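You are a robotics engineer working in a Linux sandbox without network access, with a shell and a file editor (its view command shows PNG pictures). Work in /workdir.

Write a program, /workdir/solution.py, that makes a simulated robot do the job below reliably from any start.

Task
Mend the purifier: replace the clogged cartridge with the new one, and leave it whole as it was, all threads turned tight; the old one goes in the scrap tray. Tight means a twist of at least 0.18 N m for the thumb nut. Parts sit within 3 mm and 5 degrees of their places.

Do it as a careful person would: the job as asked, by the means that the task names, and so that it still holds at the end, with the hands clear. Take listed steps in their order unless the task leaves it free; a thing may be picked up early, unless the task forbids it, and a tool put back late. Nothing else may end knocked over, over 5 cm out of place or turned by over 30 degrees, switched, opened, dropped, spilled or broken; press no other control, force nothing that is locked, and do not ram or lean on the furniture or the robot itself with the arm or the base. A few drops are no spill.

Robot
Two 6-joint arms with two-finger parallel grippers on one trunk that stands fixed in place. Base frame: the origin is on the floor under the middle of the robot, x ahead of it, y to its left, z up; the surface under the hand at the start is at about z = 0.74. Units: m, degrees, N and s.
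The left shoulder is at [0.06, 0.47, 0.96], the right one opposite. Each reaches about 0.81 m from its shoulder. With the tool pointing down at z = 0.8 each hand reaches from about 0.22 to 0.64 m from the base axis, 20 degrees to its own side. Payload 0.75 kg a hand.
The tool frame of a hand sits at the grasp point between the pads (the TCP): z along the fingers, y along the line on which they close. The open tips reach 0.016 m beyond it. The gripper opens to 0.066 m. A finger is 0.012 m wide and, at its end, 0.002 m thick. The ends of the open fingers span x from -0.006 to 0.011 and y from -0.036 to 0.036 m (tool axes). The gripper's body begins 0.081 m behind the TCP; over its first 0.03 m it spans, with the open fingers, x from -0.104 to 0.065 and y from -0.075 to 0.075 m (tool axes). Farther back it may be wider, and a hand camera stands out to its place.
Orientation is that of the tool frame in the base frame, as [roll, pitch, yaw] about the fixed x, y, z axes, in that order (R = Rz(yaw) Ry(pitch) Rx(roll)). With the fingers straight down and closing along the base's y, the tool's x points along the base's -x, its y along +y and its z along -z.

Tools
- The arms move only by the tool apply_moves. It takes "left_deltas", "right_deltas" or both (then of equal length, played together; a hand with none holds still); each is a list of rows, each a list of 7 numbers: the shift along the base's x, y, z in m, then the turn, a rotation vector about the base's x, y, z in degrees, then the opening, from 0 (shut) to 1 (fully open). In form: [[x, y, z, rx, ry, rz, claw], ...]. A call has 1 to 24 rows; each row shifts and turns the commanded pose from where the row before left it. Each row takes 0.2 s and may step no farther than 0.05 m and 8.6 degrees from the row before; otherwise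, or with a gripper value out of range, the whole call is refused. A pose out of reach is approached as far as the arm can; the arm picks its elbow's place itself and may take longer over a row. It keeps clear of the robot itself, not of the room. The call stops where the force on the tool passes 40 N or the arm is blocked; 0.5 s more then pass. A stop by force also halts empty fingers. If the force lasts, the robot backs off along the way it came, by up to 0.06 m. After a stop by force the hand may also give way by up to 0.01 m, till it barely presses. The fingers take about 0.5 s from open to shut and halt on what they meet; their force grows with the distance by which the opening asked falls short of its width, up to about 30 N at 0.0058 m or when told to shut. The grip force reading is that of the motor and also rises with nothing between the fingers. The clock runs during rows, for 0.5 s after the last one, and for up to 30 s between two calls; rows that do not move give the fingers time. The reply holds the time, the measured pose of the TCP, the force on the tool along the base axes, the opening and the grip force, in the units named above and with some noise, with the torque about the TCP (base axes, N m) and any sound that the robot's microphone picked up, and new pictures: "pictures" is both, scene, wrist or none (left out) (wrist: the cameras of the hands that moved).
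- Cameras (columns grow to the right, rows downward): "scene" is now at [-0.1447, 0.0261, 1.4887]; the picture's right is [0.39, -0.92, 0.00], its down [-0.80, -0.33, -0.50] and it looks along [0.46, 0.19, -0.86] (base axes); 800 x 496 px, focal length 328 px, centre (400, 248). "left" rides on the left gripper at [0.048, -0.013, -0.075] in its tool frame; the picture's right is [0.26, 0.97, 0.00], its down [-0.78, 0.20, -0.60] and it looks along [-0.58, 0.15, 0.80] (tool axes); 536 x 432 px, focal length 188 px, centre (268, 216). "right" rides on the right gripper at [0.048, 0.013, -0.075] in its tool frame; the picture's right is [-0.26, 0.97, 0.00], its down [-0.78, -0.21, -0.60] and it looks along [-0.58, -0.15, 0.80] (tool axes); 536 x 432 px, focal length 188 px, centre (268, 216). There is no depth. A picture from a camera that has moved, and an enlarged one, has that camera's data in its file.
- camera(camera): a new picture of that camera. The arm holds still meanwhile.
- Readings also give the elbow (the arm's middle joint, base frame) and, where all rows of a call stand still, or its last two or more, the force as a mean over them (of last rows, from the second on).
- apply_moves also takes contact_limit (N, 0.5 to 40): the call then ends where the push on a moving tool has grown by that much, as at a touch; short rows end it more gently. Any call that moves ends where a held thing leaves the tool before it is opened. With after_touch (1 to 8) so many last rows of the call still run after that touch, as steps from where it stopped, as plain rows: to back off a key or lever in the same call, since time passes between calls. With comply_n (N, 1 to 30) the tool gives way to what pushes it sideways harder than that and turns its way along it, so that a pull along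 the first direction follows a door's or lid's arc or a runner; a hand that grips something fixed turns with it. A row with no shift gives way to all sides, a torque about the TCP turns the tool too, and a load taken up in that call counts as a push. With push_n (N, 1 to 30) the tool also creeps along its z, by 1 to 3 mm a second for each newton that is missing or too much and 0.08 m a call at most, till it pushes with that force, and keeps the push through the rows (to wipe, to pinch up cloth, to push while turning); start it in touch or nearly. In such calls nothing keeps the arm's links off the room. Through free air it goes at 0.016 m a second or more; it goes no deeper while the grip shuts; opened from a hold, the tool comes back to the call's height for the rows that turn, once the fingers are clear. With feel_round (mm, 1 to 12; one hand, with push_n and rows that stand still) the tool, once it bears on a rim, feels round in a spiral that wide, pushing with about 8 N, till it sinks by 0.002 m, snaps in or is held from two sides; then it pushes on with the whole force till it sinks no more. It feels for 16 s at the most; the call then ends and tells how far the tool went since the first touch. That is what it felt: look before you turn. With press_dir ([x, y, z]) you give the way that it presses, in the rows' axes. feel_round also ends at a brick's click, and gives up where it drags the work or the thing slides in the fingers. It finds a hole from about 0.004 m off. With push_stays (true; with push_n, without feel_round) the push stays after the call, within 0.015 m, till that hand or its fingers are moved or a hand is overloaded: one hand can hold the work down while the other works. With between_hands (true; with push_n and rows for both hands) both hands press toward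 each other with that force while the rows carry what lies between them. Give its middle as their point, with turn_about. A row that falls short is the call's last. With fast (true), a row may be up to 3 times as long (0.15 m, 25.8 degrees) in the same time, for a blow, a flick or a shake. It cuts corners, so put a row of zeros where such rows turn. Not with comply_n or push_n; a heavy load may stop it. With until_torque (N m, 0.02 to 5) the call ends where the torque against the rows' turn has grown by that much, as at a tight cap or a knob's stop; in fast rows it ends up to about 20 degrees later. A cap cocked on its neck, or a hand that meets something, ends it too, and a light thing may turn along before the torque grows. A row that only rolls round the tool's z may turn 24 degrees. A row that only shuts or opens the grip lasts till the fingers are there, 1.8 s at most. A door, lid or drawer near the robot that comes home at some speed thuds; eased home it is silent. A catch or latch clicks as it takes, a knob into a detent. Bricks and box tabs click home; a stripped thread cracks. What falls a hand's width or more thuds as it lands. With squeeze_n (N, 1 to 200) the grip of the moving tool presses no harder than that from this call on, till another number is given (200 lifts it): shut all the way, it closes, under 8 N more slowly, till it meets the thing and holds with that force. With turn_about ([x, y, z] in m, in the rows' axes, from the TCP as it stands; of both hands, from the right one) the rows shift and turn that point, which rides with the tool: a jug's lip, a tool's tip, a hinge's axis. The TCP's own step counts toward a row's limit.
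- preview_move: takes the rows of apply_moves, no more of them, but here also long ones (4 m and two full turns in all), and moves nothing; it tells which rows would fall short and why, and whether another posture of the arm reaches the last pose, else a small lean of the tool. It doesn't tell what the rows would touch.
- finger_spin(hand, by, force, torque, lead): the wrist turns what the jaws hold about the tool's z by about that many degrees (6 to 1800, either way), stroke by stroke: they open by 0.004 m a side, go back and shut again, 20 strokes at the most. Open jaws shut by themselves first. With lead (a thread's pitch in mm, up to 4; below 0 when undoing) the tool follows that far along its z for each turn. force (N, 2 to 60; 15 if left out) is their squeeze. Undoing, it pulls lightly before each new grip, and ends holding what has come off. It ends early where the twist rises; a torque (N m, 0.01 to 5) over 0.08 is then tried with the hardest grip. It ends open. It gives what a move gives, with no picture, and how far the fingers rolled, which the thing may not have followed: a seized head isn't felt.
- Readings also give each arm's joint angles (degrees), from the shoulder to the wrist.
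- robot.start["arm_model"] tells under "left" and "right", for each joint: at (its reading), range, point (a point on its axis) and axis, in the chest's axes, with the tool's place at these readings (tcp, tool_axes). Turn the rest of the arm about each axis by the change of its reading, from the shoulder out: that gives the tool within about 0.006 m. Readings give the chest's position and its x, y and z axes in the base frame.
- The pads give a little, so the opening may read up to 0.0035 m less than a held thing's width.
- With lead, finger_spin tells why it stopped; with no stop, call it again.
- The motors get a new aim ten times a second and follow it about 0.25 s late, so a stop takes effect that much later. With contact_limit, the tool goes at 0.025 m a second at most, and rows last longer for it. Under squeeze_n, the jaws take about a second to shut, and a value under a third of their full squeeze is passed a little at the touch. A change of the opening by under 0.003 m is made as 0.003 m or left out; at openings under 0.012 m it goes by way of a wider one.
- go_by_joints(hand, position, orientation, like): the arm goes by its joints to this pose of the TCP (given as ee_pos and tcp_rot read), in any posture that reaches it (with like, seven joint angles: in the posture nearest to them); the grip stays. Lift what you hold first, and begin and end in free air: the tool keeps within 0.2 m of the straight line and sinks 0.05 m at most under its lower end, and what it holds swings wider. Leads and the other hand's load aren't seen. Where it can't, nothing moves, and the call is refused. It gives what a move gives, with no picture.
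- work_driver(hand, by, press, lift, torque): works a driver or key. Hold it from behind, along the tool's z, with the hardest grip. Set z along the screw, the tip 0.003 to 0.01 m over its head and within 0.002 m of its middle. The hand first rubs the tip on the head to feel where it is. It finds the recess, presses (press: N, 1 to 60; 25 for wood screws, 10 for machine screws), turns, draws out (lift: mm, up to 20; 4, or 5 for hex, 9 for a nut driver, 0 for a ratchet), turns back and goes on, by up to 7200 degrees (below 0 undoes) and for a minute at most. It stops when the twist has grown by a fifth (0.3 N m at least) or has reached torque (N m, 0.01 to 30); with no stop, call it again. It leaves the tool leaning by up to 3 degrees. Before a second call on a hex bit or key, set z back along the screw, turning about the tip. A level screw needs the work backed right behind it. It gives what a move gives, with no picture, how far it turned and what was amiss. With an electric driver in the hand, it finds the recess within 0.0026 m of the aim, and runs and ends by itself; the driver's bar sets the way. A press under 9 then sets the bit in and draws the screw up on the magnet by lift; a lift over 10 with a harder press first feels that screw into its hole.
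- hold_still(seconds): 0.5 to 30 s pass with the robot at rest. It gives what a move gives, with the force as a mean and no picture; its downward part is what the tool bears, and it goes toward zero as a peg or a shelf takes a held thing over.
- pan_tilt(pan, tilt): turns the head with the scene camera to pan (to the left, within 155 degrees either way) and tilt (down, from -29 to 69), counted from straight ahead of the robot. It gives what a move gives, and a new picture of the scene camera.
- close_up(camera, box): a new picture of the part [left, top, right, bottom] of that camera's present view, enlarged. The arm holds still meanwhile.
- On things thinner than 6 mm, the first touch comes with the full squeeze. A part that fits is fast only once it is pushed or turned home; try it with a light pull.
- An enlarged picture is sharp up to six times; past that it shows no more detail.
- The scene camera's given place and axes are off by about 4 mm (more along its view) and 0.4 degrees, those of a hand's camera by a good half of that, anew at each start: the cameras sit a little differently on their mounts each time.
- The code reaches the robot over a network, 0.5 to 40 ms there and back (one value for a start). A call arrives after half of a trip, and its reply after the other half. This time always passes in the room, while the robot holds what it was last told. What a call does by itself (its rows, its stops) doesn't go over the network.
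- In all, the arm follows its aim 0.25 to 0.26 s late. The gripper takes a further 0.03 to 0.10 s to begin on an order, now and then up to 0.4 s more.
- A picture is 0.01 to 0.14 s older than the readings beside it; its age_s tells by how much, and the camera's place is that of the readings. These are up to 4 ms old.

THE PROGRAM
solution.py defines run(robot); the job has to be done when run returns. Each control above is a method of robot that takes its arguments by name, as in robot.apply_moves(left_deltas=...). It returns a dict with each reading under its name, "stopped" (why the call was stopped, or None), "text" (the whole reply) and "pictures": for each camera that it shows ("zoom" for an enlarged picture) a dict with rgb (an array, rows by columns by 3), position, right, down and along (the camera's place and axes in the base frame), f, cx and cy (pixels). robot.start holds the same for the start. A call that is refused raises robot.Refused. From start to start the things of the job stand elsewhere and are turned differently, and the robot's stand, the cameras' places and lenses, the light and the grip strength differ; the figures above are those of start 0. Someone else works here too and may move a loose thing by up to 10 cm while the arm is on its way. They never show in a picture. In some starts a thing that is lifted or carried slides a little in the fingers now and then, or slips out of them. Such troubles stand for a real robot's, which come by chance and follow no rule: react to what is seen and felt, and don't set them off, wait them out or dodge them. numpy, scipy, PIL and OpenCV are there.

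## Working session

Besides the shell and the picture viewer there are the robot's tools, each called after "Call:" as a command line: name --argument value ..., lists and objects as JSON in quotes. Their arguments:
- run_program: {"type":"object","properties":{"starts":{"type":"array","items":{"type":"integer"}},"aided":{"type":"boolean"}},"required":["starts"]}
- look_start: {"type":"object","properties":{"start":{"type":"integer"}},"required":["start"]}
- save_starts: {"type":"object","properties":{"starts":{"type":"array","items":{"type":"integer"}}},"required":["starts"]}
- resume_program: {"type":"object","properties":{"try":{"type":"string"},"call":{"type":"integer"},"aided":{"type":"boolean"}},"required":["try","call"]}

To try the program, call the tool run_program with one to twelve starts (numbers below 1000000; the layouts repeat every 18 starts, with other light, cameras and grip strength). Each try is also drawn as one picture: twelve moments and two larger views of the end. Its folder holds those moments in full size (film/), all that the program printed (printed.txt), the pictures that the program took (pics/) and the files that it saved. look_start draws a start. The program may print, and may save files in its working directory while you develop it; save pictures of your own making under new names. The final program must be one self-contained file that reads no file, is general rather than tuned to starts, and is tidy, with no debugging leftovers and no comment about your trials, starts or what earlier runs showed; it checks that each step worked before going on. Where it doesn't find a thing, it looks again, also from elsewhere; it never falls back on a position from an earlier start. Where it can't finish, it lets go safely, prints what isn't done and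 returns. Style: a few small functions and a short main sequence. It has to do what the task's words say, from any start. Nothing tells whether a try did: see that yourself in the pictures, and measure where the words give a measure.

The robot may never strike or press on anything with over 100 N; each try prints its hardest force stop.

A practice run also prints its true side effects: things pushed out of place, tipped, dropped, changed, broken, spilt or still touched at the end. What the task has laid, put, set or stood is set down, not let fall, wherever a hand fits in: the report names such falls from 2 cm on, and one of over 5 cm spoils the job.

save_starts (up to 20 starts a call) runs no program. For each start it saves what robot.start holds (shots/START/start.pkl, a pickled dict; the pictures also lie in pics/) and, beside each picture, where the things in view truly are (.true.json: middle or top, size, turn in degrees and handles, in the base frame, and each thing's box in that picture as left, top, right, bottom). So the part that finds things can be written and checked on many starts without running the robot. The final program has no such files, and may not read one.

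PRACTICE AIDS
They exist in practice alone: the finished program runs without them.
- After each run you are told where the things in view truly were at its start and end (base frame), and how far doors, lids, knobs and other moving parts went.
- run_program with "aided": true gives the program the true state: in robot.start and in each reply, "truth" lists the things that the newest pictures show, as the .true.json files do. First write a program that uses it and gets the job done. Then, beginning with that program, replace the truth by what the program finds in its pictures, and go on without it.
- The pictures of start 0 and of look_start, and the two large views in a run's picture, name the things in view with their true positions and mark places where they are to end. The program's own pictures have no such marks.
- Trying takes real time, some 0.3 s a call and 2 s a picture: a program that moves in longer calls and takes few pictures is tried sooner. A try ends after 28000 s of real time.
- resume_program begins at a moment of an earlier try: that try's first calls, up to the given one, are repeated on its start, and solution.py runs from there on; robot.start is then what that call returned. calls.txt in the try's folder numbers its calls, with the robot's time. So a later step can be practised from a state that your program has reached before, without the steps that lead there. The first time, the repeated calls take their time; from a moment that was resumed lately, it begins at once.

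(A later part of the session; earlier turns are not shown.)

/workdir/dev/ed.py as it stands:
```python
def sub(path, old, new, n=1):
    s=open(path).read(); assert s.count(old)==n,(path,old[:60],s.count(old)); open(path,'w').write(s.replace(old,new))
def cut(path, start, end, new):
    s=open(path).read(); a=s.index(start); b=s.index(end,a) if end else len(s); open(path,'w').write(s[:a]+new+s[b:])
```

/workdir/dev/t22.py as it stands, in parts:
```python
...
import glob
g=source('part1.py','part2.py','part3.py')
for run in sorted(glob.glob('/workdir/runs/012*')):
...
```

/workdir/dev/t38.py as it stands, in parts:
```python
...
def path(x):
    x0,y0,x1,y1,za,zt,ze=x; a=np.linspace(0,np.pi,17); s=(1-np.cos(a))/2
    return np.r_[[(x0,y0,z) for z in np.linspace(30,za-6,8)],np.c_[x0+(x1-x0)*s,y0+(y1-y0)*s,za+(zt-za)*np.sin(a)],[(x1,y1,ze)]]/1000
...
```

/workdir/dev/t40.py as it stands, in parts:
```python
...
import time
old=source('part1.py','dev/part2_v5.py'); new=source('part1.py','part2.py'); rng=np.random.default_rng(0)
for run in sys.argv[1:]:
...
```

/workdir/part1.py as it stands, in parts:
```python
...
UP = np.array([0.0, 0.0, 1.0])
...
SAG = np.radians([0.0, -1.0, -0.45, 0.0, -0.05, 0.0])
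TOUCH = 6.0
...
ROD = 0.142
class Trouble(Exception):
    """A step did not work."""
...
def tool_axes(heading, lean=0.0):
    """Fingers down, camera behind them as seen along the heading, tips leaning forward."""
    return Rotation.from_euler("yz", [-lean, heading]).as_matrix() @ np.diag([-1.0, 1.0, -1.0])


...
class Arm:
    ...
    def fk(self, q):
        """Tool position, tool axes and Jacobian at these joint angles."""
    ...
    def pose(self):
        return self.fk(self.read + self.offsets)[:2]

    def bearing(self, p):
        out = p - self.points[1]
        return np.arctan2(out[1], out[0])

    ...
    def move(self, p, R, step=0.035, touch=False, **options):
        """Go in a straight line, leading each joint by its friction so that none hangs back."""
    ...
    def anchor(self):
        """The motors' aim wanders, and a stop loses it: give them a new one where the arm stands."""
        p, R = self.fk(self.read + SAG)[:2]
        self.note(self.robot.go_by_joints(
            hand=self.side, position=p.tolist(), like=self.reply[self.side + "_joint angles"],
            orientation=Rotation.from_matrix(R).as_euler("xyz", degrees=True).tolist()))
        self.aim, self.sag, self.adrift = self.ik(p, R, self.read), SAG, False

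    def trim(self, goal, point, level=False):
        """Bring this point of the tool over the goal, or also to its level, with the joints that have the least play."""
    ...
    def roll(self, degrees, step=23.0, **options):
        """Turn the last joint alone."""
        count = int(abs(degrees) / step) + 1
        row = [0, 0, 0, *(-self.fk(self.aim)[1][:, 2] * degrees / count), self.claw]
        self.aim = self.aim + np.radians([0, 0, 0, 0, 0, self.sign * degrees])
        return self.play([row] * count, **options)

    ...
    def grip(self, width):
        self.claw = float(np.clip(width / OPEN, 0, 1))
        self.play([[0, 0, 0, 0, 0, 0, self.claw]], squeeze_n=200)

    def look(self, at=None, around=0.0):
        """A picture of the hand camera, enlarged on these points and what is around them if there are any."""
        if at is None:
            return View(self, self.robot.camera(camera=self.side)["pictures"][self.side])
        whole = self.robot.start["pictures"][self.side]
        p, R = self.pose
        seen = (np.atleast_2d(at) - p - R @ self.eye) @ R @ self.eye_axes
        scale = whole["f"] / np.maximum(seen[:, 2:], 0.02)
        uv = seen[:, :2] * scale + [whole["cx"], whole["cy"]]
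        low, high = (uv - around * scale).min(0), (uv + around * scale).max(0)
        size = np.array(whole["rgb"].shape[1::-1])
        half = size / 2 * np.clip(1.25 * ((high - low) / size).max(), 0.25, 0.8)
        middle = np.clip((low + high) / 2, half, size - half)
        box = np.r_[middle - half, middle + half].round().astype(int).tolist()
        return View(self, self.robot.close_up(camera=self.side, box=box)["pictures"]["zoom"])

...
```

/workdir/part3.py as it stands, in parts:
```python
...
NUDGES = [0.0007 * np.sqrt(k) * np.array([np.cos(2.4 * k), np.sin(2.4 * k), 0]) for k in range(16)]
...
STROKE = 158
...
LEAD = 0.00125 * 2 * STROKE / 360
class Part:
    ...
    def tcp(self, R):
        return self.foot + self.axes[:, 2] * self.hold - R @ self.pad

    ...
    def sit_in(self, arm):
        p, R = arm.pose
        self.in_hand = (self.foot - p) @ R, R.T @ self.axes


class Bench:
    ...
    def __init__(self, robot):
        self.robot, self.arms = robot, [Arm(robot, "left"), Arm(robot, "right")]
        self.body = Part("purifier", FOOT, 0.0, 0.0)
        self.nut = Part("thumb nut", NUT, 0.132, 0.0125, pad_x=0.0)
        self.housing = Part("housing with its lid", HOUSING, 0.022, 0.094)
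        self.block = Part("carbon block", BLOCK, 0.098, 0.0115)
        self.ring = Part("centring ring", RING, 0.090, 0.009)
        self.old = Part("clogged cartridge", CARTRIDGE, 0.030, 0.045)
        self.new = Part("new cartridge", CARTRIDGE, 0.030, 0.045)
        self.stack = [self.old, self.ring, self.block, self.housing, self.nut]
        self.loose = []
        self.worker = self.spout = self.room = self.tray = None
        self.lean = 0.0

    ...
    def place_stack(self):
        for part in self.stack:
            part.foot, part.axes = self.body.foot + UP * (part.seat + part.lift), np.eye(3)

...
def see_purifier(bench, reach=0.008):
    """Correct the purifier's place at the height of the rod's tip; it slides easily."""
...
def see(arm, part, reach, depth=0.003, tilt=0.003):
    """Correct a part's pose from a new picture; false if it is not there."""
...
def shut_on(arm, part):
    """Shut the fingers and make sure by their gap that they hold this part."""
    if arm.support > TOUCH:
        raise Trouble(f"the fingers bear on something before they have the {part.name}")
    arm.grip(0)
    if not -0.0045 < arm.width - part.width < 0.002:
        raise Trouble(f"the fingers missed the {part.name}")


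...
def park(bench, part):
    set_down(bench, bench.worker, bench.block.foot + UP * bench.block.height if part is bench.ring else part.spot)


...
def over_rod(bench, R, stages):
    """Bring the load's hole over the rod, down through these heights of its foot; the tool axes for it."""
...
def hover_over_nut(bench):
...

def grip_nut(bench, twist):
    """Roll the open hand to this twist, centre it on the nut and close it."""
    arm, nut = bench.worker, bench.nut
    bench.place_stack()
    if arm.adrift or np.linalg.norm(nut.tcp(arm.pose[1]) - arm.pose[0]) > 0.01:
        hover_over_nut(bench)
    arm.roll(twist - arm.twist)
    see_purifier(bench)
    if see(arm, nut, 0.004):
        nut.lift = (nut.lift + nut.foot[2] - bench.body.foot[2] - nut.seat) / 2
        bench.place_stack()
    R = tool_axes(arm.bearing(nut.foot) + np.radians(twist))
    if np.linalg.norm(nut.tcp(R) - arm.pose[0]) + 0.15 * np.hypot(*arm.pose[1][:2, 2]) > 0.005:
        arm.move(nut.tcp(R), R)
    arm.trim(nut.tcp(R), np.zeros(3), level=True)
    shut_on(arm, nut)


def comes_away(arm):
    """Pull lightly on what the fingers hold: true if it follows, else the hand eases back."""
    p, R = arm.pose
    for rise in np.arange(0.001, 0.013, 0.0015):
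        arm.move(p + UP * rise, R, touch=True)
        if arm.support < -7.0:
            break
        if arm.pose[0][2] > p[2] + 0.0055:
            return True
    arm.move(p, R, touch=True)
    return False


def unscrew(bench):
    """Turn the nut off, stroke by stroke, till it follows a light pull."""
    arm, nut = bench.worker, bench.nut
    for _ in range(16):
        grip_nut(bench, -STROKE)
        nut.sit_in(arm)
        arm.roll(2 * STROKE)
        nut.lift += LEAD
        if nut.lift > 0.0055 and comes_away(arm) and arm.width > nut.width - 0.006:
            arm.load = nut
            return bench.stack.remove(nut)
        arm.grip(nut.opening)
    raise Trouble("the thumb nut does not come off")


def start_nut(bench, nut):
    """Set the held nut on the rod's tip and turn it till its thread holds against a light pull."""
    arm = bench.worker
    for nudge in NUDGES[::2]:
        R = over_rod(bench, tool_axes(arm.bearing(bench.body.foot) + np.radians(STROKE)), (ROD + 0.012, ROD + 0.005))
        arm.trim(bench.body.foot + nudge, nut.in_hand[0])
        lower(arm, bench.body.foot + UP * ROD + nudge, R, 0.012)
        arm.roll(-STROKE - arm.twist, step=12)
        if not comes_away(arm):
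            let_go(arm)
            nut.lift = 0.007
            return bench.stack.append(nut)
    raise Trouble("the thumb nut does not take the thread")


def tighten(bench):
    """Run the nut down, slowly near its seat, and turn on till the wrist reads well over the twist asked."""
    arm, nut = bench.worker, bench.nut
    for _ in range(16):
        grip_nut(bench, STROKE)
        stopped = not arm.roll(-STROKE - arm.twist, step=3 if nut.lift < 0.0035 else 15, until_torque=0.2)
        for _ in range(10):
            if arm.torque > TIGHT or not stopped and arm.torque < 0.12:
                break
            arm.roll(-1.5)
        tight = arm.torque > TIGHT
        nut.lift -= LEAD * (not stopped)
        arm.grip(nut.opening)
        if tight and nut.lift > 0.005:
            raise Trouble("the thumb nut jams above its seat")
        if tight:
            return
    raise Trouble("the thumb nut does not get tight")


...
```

```bash
cd /workdir && cp part1.py dev/part1_v5.py && cp part3.py dev/part3_v5.py && python - <<'E'
import sys; sys.path.insert(0,'dev')
from ed import *
sub('part1.py','''    def look(self, at=None''','''    def release(self, width):
        """Stop pressing, then open the fingers."""
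        self.move(*self.pose, touch=True)
        self.grip(width)

    def look(self, at=None''')
sub('part3.py','''    if arm.support > TOUCH:
        arm.move(*arm.pose, touch=True)
    arm.grip(part.opening)
''','''    arm.release(part.opening)
''')
sub('part3.py','0.0125, pad_x=0.0)','0.0125, pad_x=0.0015)')
cut('part3.py','def grip_nut','def comes_away','''def grip_nut(bench, twist):
    """Roll the open hand to this twist, close it on the nut and bear down, so that the purifier stays put."""
    arm, nut = bench.worker, bench.nut
    bench.place_stack()
    if arm.adrift or np.linalg.norm(nut.tcp(arm.pose[1]) - arm.pose[0]) > 0.01:
        hover_over_nut(bench)
    arm.roll(twist - arm.twist)
    see_purifier(bench)
    expected = nut.foot
    see(arm, nut, 0.004)
    nut.foot, nut.axes = (nut.foot + expected) / 2, np.eye(3)
    nut.lift = nut.foot[2] - bench.body.foot[2] - nut.seat
    R = tool_axes(arm.bearing(nut.foot) + np.radians(twist))
    if np.linalg.norm(nut.tcp(R) - arm.pose[0]) + 0.15 * np.hypot(*arm.pose[1][:2, 2]) > 0.005:
        arm.move(nut.tcp(R), R)
    arm.trim(nut.tcp(R), np.zeros(3), level=True)
    shut_on(arm, nut)
    nut.sit_in(arm)
    arm.move(arm.pose[0] - UP * 0.006, arm.pose[1], touch=True)


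''')
sub('part3.py','''        nut.sit_in(arm)
        arm.roll(2 * STROKE)''','''        arm.roll(2 * STROKE)''')
sub('part3.py','''            return bench.stack.remove(nut)
        arm.grip(nut.opening)''','''            return bench.stack.remove(nut)
        arm.release(nut.opening)''')
sub('part3.py','''        nut.lift -= LEAD * (not stopped)
        arm.grip(nut.opening)''','''        nut.lift -= LEAD * (not stopped)
        arm.release(nut.opening)''')
E
cat part1.py part2.py part3.py harness.py > solution.py; python dev/undefined.py; grep -n "start_nut" -A40 runs/014_start135/out.txt | grep -v "fit@" | head -70 | cut -c1-170
```

```text
unused set() lines 1277 long [551]
776:> start_nut  thumb nut
777-> over_rod   
778-   #528 t=649.6 r p=[387.9, -553.1, 190.3] F=[0.4, -0.6, -2.6] Mz=-0.02 j4=115.0 j7=-1.5 w=0.0269     
779-   #529 t=655.0 r p=[413.7, -263.2, 188.5] F=[-3.6, -2.1, -0.8] Mz=0.02 j4=97.4 j7=-103.7 w=0.0266     
780-   #530 t=658.3 r p=[426.2, -130.9, 188.4] F=[-3.7, -3.7, -1.2] Mz=-0.02 j4=70.2 j7=-158.7 w=0.0266     
781-> see_held right
782-   #531 close_up 
784-< see_held ([6.9, -0.4, 21.5], [-10.2, 0.4, -999.9])
785-   #532 close_up 
787-   #533 t=659.8 r p=[429.2, -132.2, 175.4] F=[0.2, -0.9, 0.7] Mz=0.05 j4=70.8 j7=-160.1 w=0.0266     
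788-   #534 close_up 
790-   #535 t=661.1 r p=[430.6, -132.0, 166.7] F=[-1.0, -0.7, 1.4] Mz=-0.01 j4=71.1 j7=-159.7 w=0.0266     
791-< over_rod ([-0.4, -0.9, 144.6], [('purifier base', [0.426, -0.132, 0.811], -137.0, 0), ('new cartridge', [0.431, -0.128, 0.8], 148.0, 180), ('thumb nut', [0.433, -0.
792-   #536 t=662.0 r p=[431.1, -131.6, 166.2] F=[-0.6, -1.8, 1.3] Mz=-0.02 j4=71.1 j7=-159.7 w=0.0266     
793-> lower right   
794-   #537 t=662.9 r p=[432.4, -130.0, 165.1] F=[3.8, 4.3, -0.8] Mz=0.03 j4=71.4 j7=-160.1 w=0.0266     
795-   #538 t=663.8 r p=[432.0, -130.3, 163.5] F=[5.0, 4.1, 0.1] Mz=0.01 j4=71.7 j7=-160.0 w=0.0266     
796-   #539 t=664.8 r p=[432.3, -130.1, 163.2] F=[1.6, 0.6, 10.3] Mz=-0.01 j4=72.0 j7=-159.8 w=0.0266     
797-< lower (-0.9, [436.9, -128.6, 142.5], [6.9, -0.4, 21.5])
798-   #540 t=670.1 r p=[427.7, -124.0, 160.6] F=[2.9, 3.3, 6.3] Mz=0.02 j4=72.5 j7=122.3 w=0.0264     
799-   #541 t=671.2 r p=[425.2, -121.6, 159.4] F=[-2.3, 1.3, 1.7] Mz=0.03 j4=72.4 j7=157.5 w=0.0264     
800-> comes_away right
801-   #542 t=672.1 r p=[426.7, -120.7, 162.3] F=[0.1, -0.3, -2.4] Mz=-0.02 j4=71.9 j7=157.8 w=0.0264     
802-   #543 t=673.0 r p=[423.7, -121.7, 161.5] F=[0.2, 1.7, -2.1] Mz=0.01 j4=72.5 j7=157.6 w=0.0264     
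803-   #544 t=674.0 r p=[424.9, -120.3, 163.4] F=[2.8, 2.1, -1.7] Mz=0.01 j4=72.1 j7=157.6 w=0.0264     
804-   #545 t=674.9 r p=[425.5, -119.9, 165.1] F=[-0.6, -1.6, -2.1] Mz=0.0 j4=71.8 j7=157.6 w=0.0264     
805-< comes_away True
806-> over_rod   
807-   #546 t=680.4 r p=[428.9, -122.3, 179.5] F=[1.3, -0.2, -2.6] Mz=-0.01 j4=70.0 j7=8.4 w=0.0264     
808-   #547 t=685.7 r p=[431.5, -127.0, 193.4] F=[1.6, 2.5, -2.0] Mz=-0.02 j4=68.4 j7=-140.7 w=0.0264     
809-   #548 t=687.5 r p=[432.5, -127.5, 194.5] F=[3.7, 4.4, -0.4] Mz=0.01 j4=68.3 j7=-159.3 w=0.0264     
810-> see_held right
811-   #549 close_up 
813-< see_held ([7.8, -0.5, 20.9], [-11.6, -0.0, -999.9])
814-   #550 close_up 
816-   #551 t=689.2 r p=[429.2, -130.6, 173.0] F=[0.9, 0.5, 1.6] Mz=0.01 j4=71.2 j7=-159.7 w=0.0264     
--
1035:> start_nut  thumb nut
1036-> over_rod   
1037-   #695 t=907.3 r p=[419.3, -120.5, 205.6] F=[1.9, 1.2, 1.2] Mz=0.0 j4=67.4 j7=8.3 w=0.0262     
1038-   #696 t=912.6 r p=[425.7, -128.2, 191.9] F=[0.2, 0.9, 0.7] Mz=-0.02 j4=69.6 j7=-140.7 w=0.0262     
1039-   #697 t=914.4 r p=[426.9, -130.2, 188.6] F=[-0.4, -0.5, 0.2] Mz=0.0 j4=70.2 j7=-159.8 w=0.0262     
1040-> see_held right
1041-   #698 close_up 
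1043-< see_held ([8.3, -0.2, 23.8], [-12.4, -0.6, -999.9])
1044-   #699 close_up 
1046-   #700 t=915.7 r p=[428.8, -131.4, 180.2] F=[-1.0, -0.1, 0.5] Mz=0.04 j4=70.7 j7=-159.7 w=0.0262     
1047-   #701 close_up 
1049-   #702 t=916.9 r p=[429.1, -131.0, 173.6] F=[0.8, 0.5, 1.7] Mz=-0.02 j4=71.0 j7=-159.6 w=0.0262     
1050-< over_rod ([-0.2, 0.9, 149.3], [('purifier base', [0.426, -0.133, 0.811], -137.0, 0), ('new cartridge', [0.431, -0.128, 0.8], 148.0, 180), ('thumb nut', [0.431, -0.
1051-   #703 t=917.8 r p=[428.7, -133.6, 171.1] F=[-1.2, -1.3, 0.6] Mz=0.03 j4=71.5 j7=-159.6 w=0.0262     
1052-   #704 t=918.8 r p=[429.0, -132.4, 169.0] F=[-3.2, -2.4, 1.1] Mz=0.01 j4=71.5 j7=-159.8 w=0.0262     
1053-   #705 t=919.7 r p=[429.1, -132.3, 168.5] F=[-3.9, -3.1, -0.7] Mz=0.02 j4=71.4 j7=-159.8 w=0.0262     
1054-> lower right   
1055-   #706 t=920.6 r p=[429.9, -130.3, 167.4] F=[5.0, 5.3, 0.0] Mz=0.0 j4=71.7 j7=-159.4 w=0.0262     
1056-   #707 t=921.5 r p=[430.7, -129.6, 166.8] F=[0.0, -1.4, 9.1] Mz=-0.06 j4=71.9 j7=-159.3 w=0.0262     
1057-< lower (0.5, [436.8, -129.0, 142.4], [8.3, -0.2, 23.8])
1058-   #708 t=926.9 r p=[424.3, -125.3, 161.7] F=[0.0, 2.3, 4.9] Mz=0.04 j4=72.9 j7=121.9 w=0.0262     
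1059-   #709 t=928.0 r p=[421.7, -121.2, 161.8] F=[0.0, 4.1, 2.9] Mz=0.1 j4=72.9 j7=156.9 w=0.0262     
1060-> comes_away right
1061-   #710 t=929.0 r p=[421.9, -121.1, 162.1] F=[0.1, 1.2, -2.3] Mz=-0.01 j4=72.9 j7=157.3 w=0.0262     
1062-   #711 t=929.9 r p=[422.0, -120.7, 162.8] F=[-0.3, -0.3, -3.6] Mz=0.02 j4=72.8 j7=157.3 w=0.0262     
1063-   #712 t=930.8 r p=[422.0, -120.4, 165.0] F=[1.4, 1.5, -3.0] Mz=0.02 j4=72.4 j7=157.3 w=0.0262     
1064-   #713 t=931.7 r p=[421.8, -120.6, 165.5] F=[1.3, 0.5, -3.4] Mz=0.03 j4=72.4 j7=157.3 w=0.0262     
1065-   #714 t=932.6 r p=[422.4, -120.2, 167.6] F=[1.2, 0.1, -2.9] Mz=-0.03 j4=72.0 j7=157.3 w=0.0262     
1066-< comes_away True
1067-> over_rod   
1068-   #715 t=938.1 r p=[425.2, -122.0, 180.5] F=[0.2, -0.5, -2.2] Mz=0.0 j4=70.8 j7=8.7 w=0.0262     
1069-   #716 t=943.4 r p=[427.5, -127.5, 192.2] F=[-0.4, 0.1, -2.1] Mz=-0.02 j4=69.6 j7=-140.5 w=0.0262     
1070-   #717 t=945.1 r p=[428.6, -127.5, 194.2] F=[0.6, 0.1, -1.8] Mz=0.01 j4=69.3 j7=-159.1 w=0.0262     
```

```bash
cd /workdir && sed -n 748,776p runs/014_start135/out.txt | cut -c1-170; for d in runs/014_*; do grep -A8 "> start_nut" $d/out.txt | grep "< see_held" | head -1; done
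```

```text
   #508 t=624.9 r p=[435.2, -125.7, 133.5] F=[0.3, 1.3, 0.6] Mz=0.01 j4=72.8 j7=-46.6 w=0.0571     
   #509 t=625.8 r p=[434.7, -126.1, 131.5] F=[0.9, 2.0, 1.0] Mz=0.0 j4=73.2 j7=-46.6 w=0.0571     
   #510 t=626.8 r p=[435.0, -125.9, 128.7] F=[0.7, -0.4, 0.4] Mz=-0.05 j4=73.2 j7=-46.6 w=0.0571     
   #511 t=627.7 r p=[435.2, -125.5, 126.5] F=[-0.3, -0.2, 6.0] Mz=-0.04 j4=73.2 j7=-46.6 w=0.0571     
< lower (0.6, [434.7, -128.2, 22.3], [2.5, -0.4, 103.7])
   #512 t=629.4 r p=[435.2, -125.4, 126.6] F=[-1.3, -0.8, -0.3] Mz=0.02 j4=73.2 j7=-46.6 w=0.066     
   #513 t=631.4 r p=[436.0, -124.7, 168.6] F=[0.1, 0.9, -2.1] Mz=0.0 j4=68.8 j7=-46.6 w=0.066     
   #514 t=632.7 r p=[435.6, -125.6, 182.7] F=[0.7, 0.9, -2.1] Mz=-0.05 j4=68.0 j7=-46.6 w=0.066     
   #515 close_up 
      fit@515 q=0.77 moved=[0.3, 0.0, 0.3] at=[435.0, -128.2, 0.5] axis=[1.7, -2.0, 1000.0]
   #516 close_up 
      fit@516 q=0.71 moved=[-0.4, -0.3, 0.4] at=[434.9, -128.8, 22.9] axis=[3.0, 1.9, 1000.0]
> pick  right thumb nut
   #517 t=633.8 r p=[435.5, -125.9, 183.2] F=[0.2, 0.0, -2.3] Mz=-0.02 j4=67.9 j7=-46.4 w=0.043     
   #518 t=638.4 r p=[383.2, -553.5, 184.3] F=[-3.7, 1.4, -0.6] Mz=-0.03 j4=116.1 j7=-2.3 w=0.043     
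   #519 t=639.9 r p=[382.8, -549.6, 118.1] F=[0.9, 0.3, 2.1] Mz=-0.01 j4=122.0 j7=-1.6 w=0.043     
   #520 close_up 
      fit@520 q=0.55 moved=[-0.1, -0.5, -1.7] at=[381.7, -550.8, -5.1] axis=[0.1, 0.1, 1000.0]
   #521 t=641.5 r p=[381.7, -550.7, 51.4] F=[1.2, 0.1, 2.5] Mz=0.02 j4=125.2 j7=-1.9 w=0.043     
   #522 close_up 
      fit@522 q=0.55 moved=[0.5, 0.5, 1.3] at=[382.2, -550.3, -3.8] axis=[-0.0, 0.2, 1000.0]
   #523 t=642.8 r p=[381.2, -550.7, 32.7] F=[0.2, 1.0, 1.5] Mz=-0.01 j4=125.2 j7=-1.5 w=0.043     
   #524 t=644.0 r p=[380.3, -549.3, 21.9] F=[-1.6, 0.9, 1.7] Mz=0.04 j4=125.2 j7=-2.1 w=0.043     
   #525 t=644.9 r p=[387.3, -551.7, 20.2] F=[-1.3, 0.3, 1.1] Mz=-0.03 j4=124.4 j7=-1.9 w=0.043     
> take  right thumb nut
   #526 t=645.8 r p=[387.8, -551.8, 19.9] F=[-2.1, 0.2, 0.7] Mz=-0.02 j4=124.3 j7=-2.0 w=0.0269     
< take ([6.0, -0.0, 23.6], [-9.7, 1.3, -1000.0])
   #527 t=647.7 r p=[388.9, -551.9, 53.1] F=[-0.3, -0.1, -2.4] Mz=-0.02 j4=123.5 j7=-1.5 w=0.0269     
> start_nut  thumb nut
< see_held ([0.3, 0.2, 20.6], [-0.9, -3.4, -1000.0])
< see_held ([-0.2, 0.3, 19.8], [5.3, -2.6, -1000.0])
< see_held ([0.2, 0.3, 20.3], [7.2, 2.1, -1000.0])
< see_held ([4.2, 0.3, 20.7], [-2.7, 1.9, -1000.0])
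< see_held ([1.4, 0.3, 21.7], [-4.2, -5.6, -1000.0])
< see_held ([-2.5, 0.4, 19.7], [8.3, 0.4, -1000.0])
< see_held ([-0.1, 0.5, 20.0], [2.2, -2.9, -1000.0])
< see_held ([-0.1, -0.4, 19.7], [-3.7, 1.3, -1000.0])
< see_held ([2.8, 0.3, 22.0], [-5.2, -0.3, -1000.0])
< see_held ([2.2, 0.4, 22.6], [-9.3, 0.6, -1000.0])
< see_held ([6.9, -0.4, 21.5], [-10.2, 0.4, -999.9])
```

```bash
cd /workdir && python - <<'E'
import sys; sys.path.insert(0,'dev')
from ed import *
sub('part3.py','''    for nudge in NUDGES[::2]:
        R = over_rod(bench, tool_axes(arm.bearing(bench.body.foot) + np.radians(STROKE)), (ROD + 0.012, ROD + 0.005))
''','''    for nudge in NUDGES[:10:2]:
        R = over_rod(bench, tool_axes(arm.bearing(bench.body.foot) + np.radians(STROKE)), (ROD + 0.012, ROD + 0.005))
        if abs(nut.in_hand[0][0]) > 0.0045:
            break
''')
sub('part3.py','''            return bench.stack.append(nut)
    raise Trouble("the thumb nut does not take the thread")''','''            return bench.stack.append(nut)
    park(bench, nut)
    raise Trouble("the thumb nut does not take the thread as it is held")''')
sub('part1.py','''        p, R = self.fk(self.read + SAG)[:2]
''','''        p, R = self.fk(self.read + SAG)[:2]
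''')
E
cat part1.py part2.py part3.py harness.py > solution.py; python dev/undefined.py; sed -n 551p solution.py
```

```text
unused set() lines 1280 long [551]
    return ndimage.gaussian_filter(1.0 * values * shown, size / CELL) / (ndimage.gaussian_filter(1.0 * shown, size / CELL) + 1e-3)
```

Call:
run_program --starts '[137,134,126,129,131,132,133,136,138,139,140,141]' --aided true

```text
start 137: the program ran to its end; ended at 892 s after 855 calls; force stops 0; side effects: none; picture: runs/019_start137/film.png
truly, at the start (base frame, m): purifier base middle [0.354, 0.022, 0.811], turned -75.0 degrees; centring ring middle [0.352, 0.029, 0.766], turned -75.0 degrees; centring ring middle [0.352, 0.029, 0.834], turned -75.0 degrees; carbon block middle [0.352, 0.029, 0.849], turned -75.0 degrees; clear housing middle [0.352, 0.029, 0.812], turned -75.0 degrees; housing lid middle [0.352, 0.029, 0.864], turned -75.0 degrees; new cartridge middle [0.4, 0.278, 0.78], turned -64.0 degrees; thumb nut middle [0.352, 0.029, 0.879], turned -75.0 degrees; clogged cartridge middle [0.352, 0.029, 0.8], turned -75.0 degrees; filter scrap top [0.341, -0.286, 0.744], turned -102.0 degrees; parts board middle [0.372, 0.25, 0.752], turned -98.0 degrees; leaflet middle [0.552, -0.209, 0.873], turned -91.0 degrees; scrap tray middle [0.341, -0.286, 0.755], turned -102.0 degrees
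truly, at the end (base frame, m): purifier base middle [0.352, 0.019, 0.811], turned -73.0 degrees; centring ring middle [0.35, 0.026, 0.766], turned -73.0 degrees; centring ring middle [0.35, 0.027, 0.834], turned -73.0 degrees; carbon block middle [0.351, 0.027, 0.849], turned -107.0 degrees; clear housing middle [0.349, 0.027, 0.812], turned -73.0 degrees; housing lid middle [0.349, 0.026, 0.864], turned -73.0 degrees; new cartridge middle [0.35, 0.026, 0.8], turned -47.0 degrees; thumb nut middle [0.447, -0.338, 0.754], turned 94.0 degrees; clogged cartridge middle [0.341, -0.289, 0.774], turned -177.0 degrees; filter scrap top [0.341, -0.286, 0.744], turned -102.0 degrees; scrap tray middle [0.341, -0.286, 0.755], turned -102.0 degrees; parts board middle [0.372, 0.25, 0.752], turned -98.0 degrees; leaflet middle [0.552, -0.21, 0.873], turned -91.0 degrees
Mishap: the fingers missed the thumb nut
Mishap: the fingers missed the thumb nut
Mishap: the fingers missed the thumb nut
Mishap: the thumb nut is nowhere to be seen
Mishap: the thumb nut is nowhere to be seen
Not done: turn the thumb nut tight

start 134: the program ran to its end; ended at 1020 s after 764 calls; force stops 0; side effects: none; picture: runs/019_start134/film.png
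truly, at the start (base frame, m): purifier base middle [0.424, 0.094, 0.811], turned -24.0 degrees; carbon block middle [0.417, 0.097, 0.849], turned -24.0 degrees; clear housing middle [0.417, 0.097, 0.812], turned -24.0 degrees; housing lid middle [0.417, 0.097, 0.864], turned -24.0 degrees; new cartridge middle [0.403, 0.359, 0.759], turned 173.0 degrees; thumb nut middle [0.417, 0.097, 0.879], turned -24.0 degrees; clogged cartridge middle [0.417, 0.097, 0.8], turned -24.0 degrees; filter scrap top [0.339, -0.302, 0.744], turned -83.0 degrees; parts board middle [0.373, 0.253, 0.752], turned -90.0 degrees; leaflet middle [0.545, -0.222, 0.873], turned -88.0 degrees; scrap tray middle [0.339, -0.302, 0.755], turned -83.0 degrees
truly, at the end (base frame, m): purifier base middle [0.408, 0.089, 0.811], turned -39.0 degrees; centring ring middle [0.402, 0.094, 0.766], turned -39.0 degrees; carbon block middle [0.402, 0.095, 0.849], turned 37.0 degrees; clear housing middle [0.403, 0.094, 0.812], turned 114.0 degrees; housing lid middle [0.402, 0.093, 0.864], turned 114.0 degrees; new cartridge middle [0.402, 0.093, 0.8], turned -15.0 degrees; thumb nut middle [0.402, 0.094, 0.879], turned -26.0 degrees; clogged cartridge middle [0.334, -0.303, 0.774], turned 13.0 degrees; filter scrap top [0.339, -0.301, 0.744], turned -83.0 degrees; scrap tray middle [0.339, -0.301, 0.755], turned -83.0 degrees; parts board middle [0.373, 0.253, 0.752], turned -90.0 degrees; leaflet middle [0.545, -0.222, 0.873], turned -88.0 degrees

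start 126: the program ran to its end; ended at 968 s after 812 calls; force stops 0; side effects: none; picture: runs/019_start126/film.png
truly, at the start (base frame, m): purifier base middle [0.506, 0.182, 0.811], turned -75.0 degrees; carbon block middle [0.504, 0.189, 0.849], turned -75.0 degrees; clear housing middle [0.504, 0.189, 0.812], turned -75.0 degrees; housing lid middle [0.504, 0.189, 0.864], turned -75.0 degrees; new cartridge middle [0.442, 0.328, 0.78], turned 44.0 degrees; thumb nut middle [0.504, 0.189, 0.879], turned -75.0 degrees; clogged cartridge middle [0.504, 0.189, 0.8], turned -75.0 degrees; filter scrap top [0.411, -0.176, 0.744], turned -96.0 degrees; scrap tray middle [0.411, -0.176, 0.755], turned -96.0 degrees; leaflet middle [0.608, -0.157, 0.873], turned -90.0 degrees; parts board middle [0.41, 0.336, 0.752], turned -91.0 degrees
truly, at the end (base frame, m): purifier base middle [0.509, 0.18, 0.811], turned -76.0 degrees; carbon block middle [0.508, 0.188, 0.849], turned -75.0 degrees; clear housing middle [0.508, 0.188, 0.812], turned -73.0 degrees; housing lid middle [0.507, 0.188, 0.864], turned -76.0 degrees; new cartridge middle [0.507, 0.187, 0.8], turned 57.0 degrees; thumb nut middle [0.507, 0.188, 0.879], turned 154.0 degrees; clogged cartridge middle [0.415, -0.178, 0.774], turned -176.0 degrees; filter scrap top [0.411, -0.176, 0.744], turned -96.0 degrees; parts board middle [0.41, 0.336, 0.752], turned -91.0 degrees; scrap tray middle [0.411, -0.176, 0.755], turned -96.0 degrees

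start 129: the program ran to its end; ended at 864 s after 663 calls; force stops 0; side effects: none; picture: runs/019_start129/film.png
truly, at the start (base frame, m): purifier base middle [0.336, 0.028, 0.811], turned -55.0 degrees; centring ring middle [0.331, 0.035, 0.834], turned -55.0 degrees; carbon block middle [0.331, 0.035, 0.849], turned -55.0 degrees; clear housing middle [0.331, 0.035, 0.812], turned -55.0 degrees; housing lid middle [0.331, 0.035, 0.864], turned -55.0 degrees; new cartridge middle [0.32, 0.219, 0.78], turned 138.0 degrees; thumb nut middle [0.331, 0.035, 0.879], turned -55.0 degrees; clogged cartridge middle [0.331, 0.035, 0.8], turned -55.0 degrees; filter scrap top [0.347, -0.356, 0.744], turned -66.0 degrees; parts board middle [0.36, 0.2, 0.752], turned -73.0 degrees; leaflet middle [0.573, -0.287, 0.873], turned -97.0 degrees; scrap tray middle [0.347, -0.356, 0.755], turned -66.0 degrees
truly, at the end (base frame, m): purifier base middle [0.335, 0.029, 0.811], turned -55.0 degrees; centring ring middle [0.331, 0.035, 0.766], turned -55.0 degrees; centring ring middle [0.331, 0.034, 0.834], turned -54.0 degrees; carbon block middle [0.33, 0.035, 0.849], turned -54.0 degrees; clear housing middle [0.33, 0.034, 0.812], turned -55.0 degrees; housing lid middle [0.33, 0.034, 0.864], turned -55.0 degrees; new cartridge middle [0.331, 0.034, 0.8], turned -100.0 degrees; thumb nut middle [0.331, 0.035, 0.879], turned -49.0 degrees; clogged cartridge middle [0.345, -0.357, 0.774], turned -176.0 degrees; scrap tray middle [0.347, -0.356, 0.755], turned -66.0 degrees; parts board middle [0.36, 0.2, 0.752], turned -73.0 degrees; leaflet middle [0.573, -0.287, 0.873], turned -97.0 degrees

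start 131: the program ran to its end; ended at 893 s after 705 calls; force stops 0; side effects: none; picture: runs/019_start131/film.png
truly, at the start (base frame, m): purifier base middle [0.358, 0.121, 0.811], turned -131.0 degrees; carbon block middle [0.363, 0.127, 0.849], turned -131.0 degrees; clear housing middle [0.363, 0.127, 0.812], turned -131.0 degrees; housing lid middle [0.363, 0.127, 0.864], turned -131.0 degrees; new cartridge middle [0.459, 0.324, 0.78], turned 142.0 degrees; thumb nut middle [0.363, 0.127, 0.879], turned -131.0 degrees; clogged cartridge middle [0.363, 0.127, 0.8], turned -131.0 degrees; filter scrap top [0.375, -0.232, 0.744], turned -96.0 degrees; parts board middle [0.408, 0.291, 0.752], turned -104.0 degrees; scrap tray middle [0.375, -0.232, 0.755], turned -96.0 degrees; leaflet middle [0.591, -0.189, 0.873], turned -86.0 degrees
truly, at the end (base frame, m): purifier base middle [0.359, 0.12, 0.811], turned -131.0 degrees; clear housing middle [0.365, 0.127, 0.812], turned -131.0 degrees; housing lid middle [0.365, 0.126, 0.864], turned -130.0 degrees; new cartridge middle [0.365, 0.126, 0.8], turned 97.0 degrees; thumb nut middle [0.364, 0.126, 0.879], turned 0.0 degrees; clogged cartridge middle [0.374, -0.242, 0.774], turned -165.0 degrees; filter scrap top [0.375, -0.232, 0.744], turned -96.0 degrees; parts board middle [0.408, 0.291, 0.752], turned -104.0 degrees; scrap tray middle [0.375, -0.232, 0.755], turned -96.0 degrees; leaflet middle [0.591, -0.189, 0.873], turned -86.0 degrees

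start 132: the program ran to its end; ended at 951 s after 733 calls; force stops 0; side effects: none; picture: runs/019_start132/film.png
truly, at the start (base frame, m): purifier base middle [0.413, -0.058, 0.811], turned -92.0 degrees; centring ring middle [0.413, -0.051, 0.766], turned -92.0 degrees; centring ring middle [0.413, -0.051, 0.834], turned -92.0 degrees; carbon block middle [0.413, -0.051, 0.849], turned -92.0 degrees; clear housing middle [0.413, -0.051, 0.812], turned -92.0 degrees; housing lid middle [0.413, -0.051, 0.864], turned -92.0 degrees; new cartridge middle [0.498, 0.174, 0.759], turned -50.0 degrees; thumb nut middle [0.413, -0.051, 0.879], turned -92.0 degrees; clogged cartridge middle [0.413, -0.051, 0.8], turned -92.0 degrees; filter scrap top [0.375, -0.411, 0.744], turned -85.0 degrees; parts board middle [0.419, 0.102, 0.752], turned -56.0 degrees; leaflet middle [0.61, -0.274, 0.873], turned -93.0 degrees; scrap tray middle [0.375, -0.411, 0.755], turned -85.0 degrees
truly, at the end (base frame, m): purifier base middle [0.413, -0.061, 0.811], turned -94.0 degrees; centring ring middle [0.413, -0.054, 0.834], turned -109.0 degrees; carbon block middle [0.414, -0.054, 0.849], turned -93.0 degrees; clear housing middle [0.414, -0.054, 0.812], turned -95.0 degrees; housing lid middle [0.413, -0.054, 0.864], turned -97.0 degrees; new cartridge middle [0.413, -0.054, 0.8], turned 64.0 degrees; thumb nut middle [0.413, -0.053, 0.879], turned -88.0 degrees; clogged cartridge middle [0.365, -0.404, 0.774], turned -60.0 degrees; filter scrap top [0.376, -0.411, 0.744], turned -85.0 degrees; scrap tray middle [0.376, -0.411, 0.755], turned -85.0 degrees; leaflet middle [0.61, -0.274, 0.873], turned -93.0 degrees; parts board middle [0.419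, 0.102, 0.752], turned -56.0 degrees

start 133: the program ran to its end; ended at 926 s after 720 calls; force stops 0; side effects: none; picture: runs/019_start133/film.png
truly, at the start (base frame, m): purifier base middle [0.398, 0.077, 0.811], turned -118.0 degrees; carbon block middle [0.401, 0.084, 0.849], turned -118.0 degrees; clear housing middle [0.401, 0.084, 0.812], turned -118.0 degrees; housing lid middle [0.401, 0.084, 0.864], turned -118.0 degrees; new cartridge middle [0.453, 0.272, 0.78], turned 61.0 degrees; thumb nut middle [0.401, 0.084, 0.879], turned -118.0 degrees; clogged cartridge middle [0.401, 0.084, 0.8], turned -118.0 degrees; filter scrap top [0.459, -0.314, 0.744], turned -91.0 degrees; scrap tray middle [0.459, -0.314, 0.755], turned -91.0 degrees; leaflet middle [0.647, -0.208, 0.873], turned -91.0 degrees; parts board middle [0.484, 0.251, 0.752], turned -79.0 degrees
truly, at the end (base frame, m): purifier base middle [0.398, 0.076, 0.811], turned -118.0 degrees; centring ring middle [0.402, 0.082, 0.766], turned -117.0 degrees; carbon block middle [0.402, 0.082, 0.849], turned -119.0 degrees; clear housing middle [0.403, 0.082, 0.812], turned -119.0 degrees; housing lid middle [0.402, 0.083, 0.864], turned -118.0 degrees; new cartridge middle [0.402, 0.082, 0.8], turned 39.0 degrees; thumb nut middle [0.402, 0.082, 0.879], turned -127.0 degrees; clogged cartridge middle [0.456, -0.318, 0.774], turned -178.0 degrees; filter scrap top [0.46, -0.313, 0.744], turned -91.0 degrees; scrap tray middle [0.46, -0.313, 0.755], turned -91.0 degrees; parts board middle [0.484, 0.251, 0.752], turned -79.0 degrees

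start 136: the program ran to its end; ended at 893 s after 692 calls; force stops 0; side effects: none; picture: runs/019_start136/film.png
truly, at the start (base frame, m): purifier base middle [0.474, 0.122, 0.811], turned -113.0 degrees; centring ring middle [0.477, 0.129, 0.834], turned -113.0 degrees; carbon block middle [0.477, 0.129, 0.849], turned -113.0 degrees; clear housing middle [0.477, 0.129, 0.812], turned -113.0 degrees; housing lid middle [0.477, 0.129, 0.864], turned -113.0 degrees; new cartridge middle [0.386, 0.312, 0.78], turned -8.0 degrees; thumb nut middle [0.477, 0.129, 0.879], turned -113.0 degrees; clogged cartridge middle [0.477, 0.129, 0.8], turned -113.0 degrees; filter scrap top [0.328, -0.251, 0.744], turned -75.0 degrees; leaflet middle [0.56, -0.196, 0.873], turned -93.0 degrees; scrap tray middle [0.328, -0.251, 0.755], turned -75.0 degrees; parts board middle [0.364, 0.284, 0.752], turned -89.0 degrees
truly, at the end (base frame, m): purifier base middle [0.473, 0.122, 0.811], turned -114.0 degrees; centring ring middle [0.475, 0.129, 0.766], turned -113.0 degrees; carbon block middle [0.475, 0.129, 0.849], turned -115.0 degrees; clear housing middle [0.475, 0.129, 0.812], turned -117.0 degrees; housing lid middle [0.476, 0.129, 0.864], turned -116.0 degrees; new cartridge middle [0.475, 0.129, 0.8], turned -22.0 degrees; thumb nut middle [0.476, 0.129, 0.879], turned -150.0 degrees; clogged cartridge middle [0.333, -0.255, 0.774], turned -155.0 degrees; filter scrap top [0.328, -0.25, 0.744], turned -75.0 degrees; parts board middle [0.364, 0.284, 0.752], turned -89.0 degrees; scrap tray middle [0.328, -0.25, 0.755], turned -75.0 degrees; leaflet middle [0.56, -0.196, 0.873], turned -93.0 degrees

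start 138: the program ran to its end; ended at 952 s after 748 calls; force stops 0; side effects: none; picture: runs/019_start138/film.png
truly, at the start (base frame, m): purifier base middle [0.363, 0.015, 0.811], turned -75.0 degrees; centring ring middle [0.361, 0.022, 0.766], turned -75.0 degrees; centring ring middle [0.361, 0.022, 0.834], turned -75.0 degrees; carbon block middle [0.361, 0.022, 0.849], turned -75.0 degrees; clear housing middle [0.361, 0.022, 0.812], turned -75.0 degrees; housing lid middle [0.361, 0.022, 0.864], turned -75.0 degrees; new cartridge middle [0.394, 0.259, 0.78], turned -158.0 degrees; thumb nut middle [0.361, 0.022, 0.879], turned -75.0 degrees; clogged cartridge middle [0.361, 0.022, 0.8], turned -75.0 degrees; filter scrap top [0.344, -0.233, 0.744], turned -124.0 degrees; scrap tray middle [0.344, -0.233, 0.755], turned -124.0 degrees; leaflet middle [0.619, -0.181, 0.873], turned -81.0 degrees; parts board middle [0.411, 0.3, 0.752], turned -95.0 degrees
truly, at the end (base frame, m): purifier base middle [0.362, 0.012, 0.811], turned -73.0 degrees; centring ring middle [0.359, 0.02, 0.766], turned -73.0 degrees; centring ring middle [0.36, 0.02, 0.834], turned -71.0 degrees; carbon block middle [0.36, 0.02, 0.849], turned -58.0 degrees; clear housing middle [0.359, 0.019, 0.812], turned -77.0 degrees; housing lid middle [0.36, 0.019, 0.864], turned -71.0 degrees; new cartridge middle [0.359, 0.019, 0.8], turned -139.0 degrees; thumb nut middle [0.36, 0.02, 0.879], turned -57.0 degrees; clogged cartridge middle [0.344, -0.235, 0.774], turned -160.0 degrees; filter scrap top [0.344, -0.233, 0.744], turned -124.0 degrees; scrap tray middle [0.344, -0.233, 0.755], turned -124.0 degrees; parts board middle [0.411, 0.3, 0.752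], turned -95.0 degrees; leaflet middle [0.619, -0.181, 0.873], turned -81.0 degrees

start 139: the program ran to its end; ended at 909 s after 722 calls; force stops 0; side effects: none; picture: runs/019_start139/film.png
truly, at the start (base frame, m): purifier base middle [0.316, 0.005, 0.811], turned -58.0 degrees; centring ring middle [0.312, 0.011, 0.834], turned -58.0 degrees; carbon block middle [0.312, 0.011, 0.849], turned -58.0 degrees; clear housing middle [0.312, 0.011, 0.812], turned -58.0 degrees; housing lid middle [0.312, 0.011, 0.864], turned -58.0 degrees; new cartridge middle [0.393, 0.24, 0.78], turned 104.0 degrees; thumb nut middle [0.312, 0.011, 0.879], turned -58.0 degrees; clogged cartridge middle [0.312, 0.011, 0.8], turned -58.0 degrees; filter scrap top [0.408, -0.315, 0.744], turned -84.0 degrees; leaflet middle [0.587, -0.181, 0.873], turned -91.0 degrees; scrap tray middle [0.408, -0.315, 0.755], turned -84.0 degrees; parts board middle [0.421, 0.227, 0.752], turned -97.0 degrees
truly, at the end (base frame, m): purifier base middle [0.314, 0.005, 0.811], turned -60.0 degrees; centring ring middle [0.31, 0.011, 0.766], turned -60.0 degrees; centring ring middle [0.31, 0.011, 0.834], turned -59.0 degrees; carbon block middle [0.31, 0.011, 0.849], turned -50.0 degrees; clear housing middle [0.31, 0.011, 0.812], turned -56.0 degrees; housing lid middle [0.311, 0.011, 0.864], turned -57.0 degrees; new cartridge middle [0.311, 0.01, 0.8], turned 150.0 degrees; thumb nut middle [0.31, 0.011, 0.879], turned -47.0 degrees; clogged cartridge middle [0.408, -0.322, 0.774], turned -170.0 degrees; filter scrap top [0.409, -0.315, 0.744], turned -84.0 degrees; scrap tray middle [0.409, -0.315, 0.755], turned -84.0 degrees; parts board middle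 [0.421, 0.227, 0.752], turned -97.0 degrees; leaflet middle [0.587, -0.181, 0.873], turned -91.0 degrees

start 140: the program ran to its end; ended at 884 s after 688 calls; force stops 0; side effects: none; picture: runs/019_start140/film.png
truly, at the start (base frame, m): purifier base middle [0.354, 0.072, 0.811], turned -55.0 degrees; centring ring middle [0.35, 0.078, 0.766], turned -55.0 degrees; centring ring middle [0.35, 0.078, 0.834], turned -55.0 degrees; carbon block middle [0.35, 0.078, 0.849], turned -55.0 degrees; clear housing middle [0.35, 0.078, 0.812], turned -55.0 degrees; housing lid middle [0.35, 0.078, 0.864], turned -55.0 degrees; new cartridge middle [0.502, 0.281, 0.78], turned -128.0 degrees; thumb nut middle [0.35, 0.078, 0.879], turned -55.0 degrees; clogged cartridge middle [0.35, 0.078, 0.8], turned -55.0 degrees; filter scrap top [0.499, -0.309, 0.744], turned -105.0 degrees; parts board middle [0.484, 0.256, 0.752], turned -109.0 degrees
truly, at the end (base frame, m): purifier base middle [0.354, 0.072, 0.811], turned -55.0 degrees; centring ring middle [0.35, 0.079, 0.766], turned -55.0 degrees; centring ring middle [0.35, 0.079, 0.834], turned -55.0 degrees; carbon block middle [0.35, 0.078, 0.849], turned -54.0 degrees; clear housing middle [0.351, 0.078, 0.812], turned -55.0 degrees; housing lid middle [0.35, 0.078, 0.864], turned -57.0 degrees; new cartridge middle [0.351, 0.079, 0.8], turned -98.0 degrees; thumb nut middle [0.35, 0.078, 0.879], turned -111.0 degrees; clogged cartridge middle [0.5, -0.315, 0.774], turned 172.0 degrees; filter scrap top [0.499, -0.309, 0.744], turned -105.0 degrees; parts board middle [0.484, 0.256, 0.752], turned -109.0 degrees; scrap tray middle [0.499, -0.309, 0.755], turned -105.0 degrees
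Mishap: the new cartridge is not where it was

start 141: the program ran to its end; ended at 1065 s after 790 calls; force stops 0; side effects: none; picture: runs/019_start141/film.png
truly, at the start (base frame, m): purifier base middle [0.383, 0.022, 0.811], turned -97.0 degrees; centring ring middle [0.384, 0.029, 0.766], turned -97.0 degrees; centring ring middle [0.384, 0.029, 0.834], turned -97.0 degrees; carbon block middle [0.384, 0.029, 0.849], turned -97.0 degrees; clear housing middle [0.384, 0.029, 0.812], turned -97.0 degrees; housing lid middle [0.384, 0.029, 0.864], turned -97.0 degrees; new cartridge middle [0.442, 0.33, 0.759], turned -166.0 degrees; thumb nut middle [0.384, 0.029, 0.879], turned -97.0 degrees; clogged cartridge middle [0.384, 0.029, 0.8], turned -97.0 degrees; filter scrap top [0.438, -0.282, 0.744], turned -98.0 degrees; scrap tray middle [0.438, -0.282, 0.755], turned -98.0 degrees; parts board middle [0.5, 0.217, 0.752], turned -98.0 degrees; leaflet middle [0.703, -0.132, 0.873], turned -85.0 degrees
truly, at the end (base frame, m): purifier base middle [0.383, 0.021, 0.811], turned -97.0 degrees; centring ring middle [0.384, 0.028, 0.766], turned -97.0 degrees; centring ring middle [0.383, 0.028, 0.834], turned -98.0 degrees; carbon block middle [0.383, 0.028, 0.849], turned -97.0 degrees; clear housing middle [0.383, 0.028, 0.812], turned -98.0 degrees; housing lid middle [0.383, 0.028, 0.864], turned -98.0 degrees; new cartridge middle [0.383, 0.028, 0.8], turned 98.0 degrees; thumb nut middle [0.384, 0.028, 0.879], turned -97.0 degrees; clogged cartridge middle [0.441, -0.282, 0.774], turned 175.0 degrees; filter scrap top [0.438, -0.282, 0.744], turned -98.0 degrees; scrap tray middle [0.438, -0.282, 0.755], turned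 -98.0 degrees; parts board middle [0.5, 0.217, 0.752], turned -98.0 degrees
```

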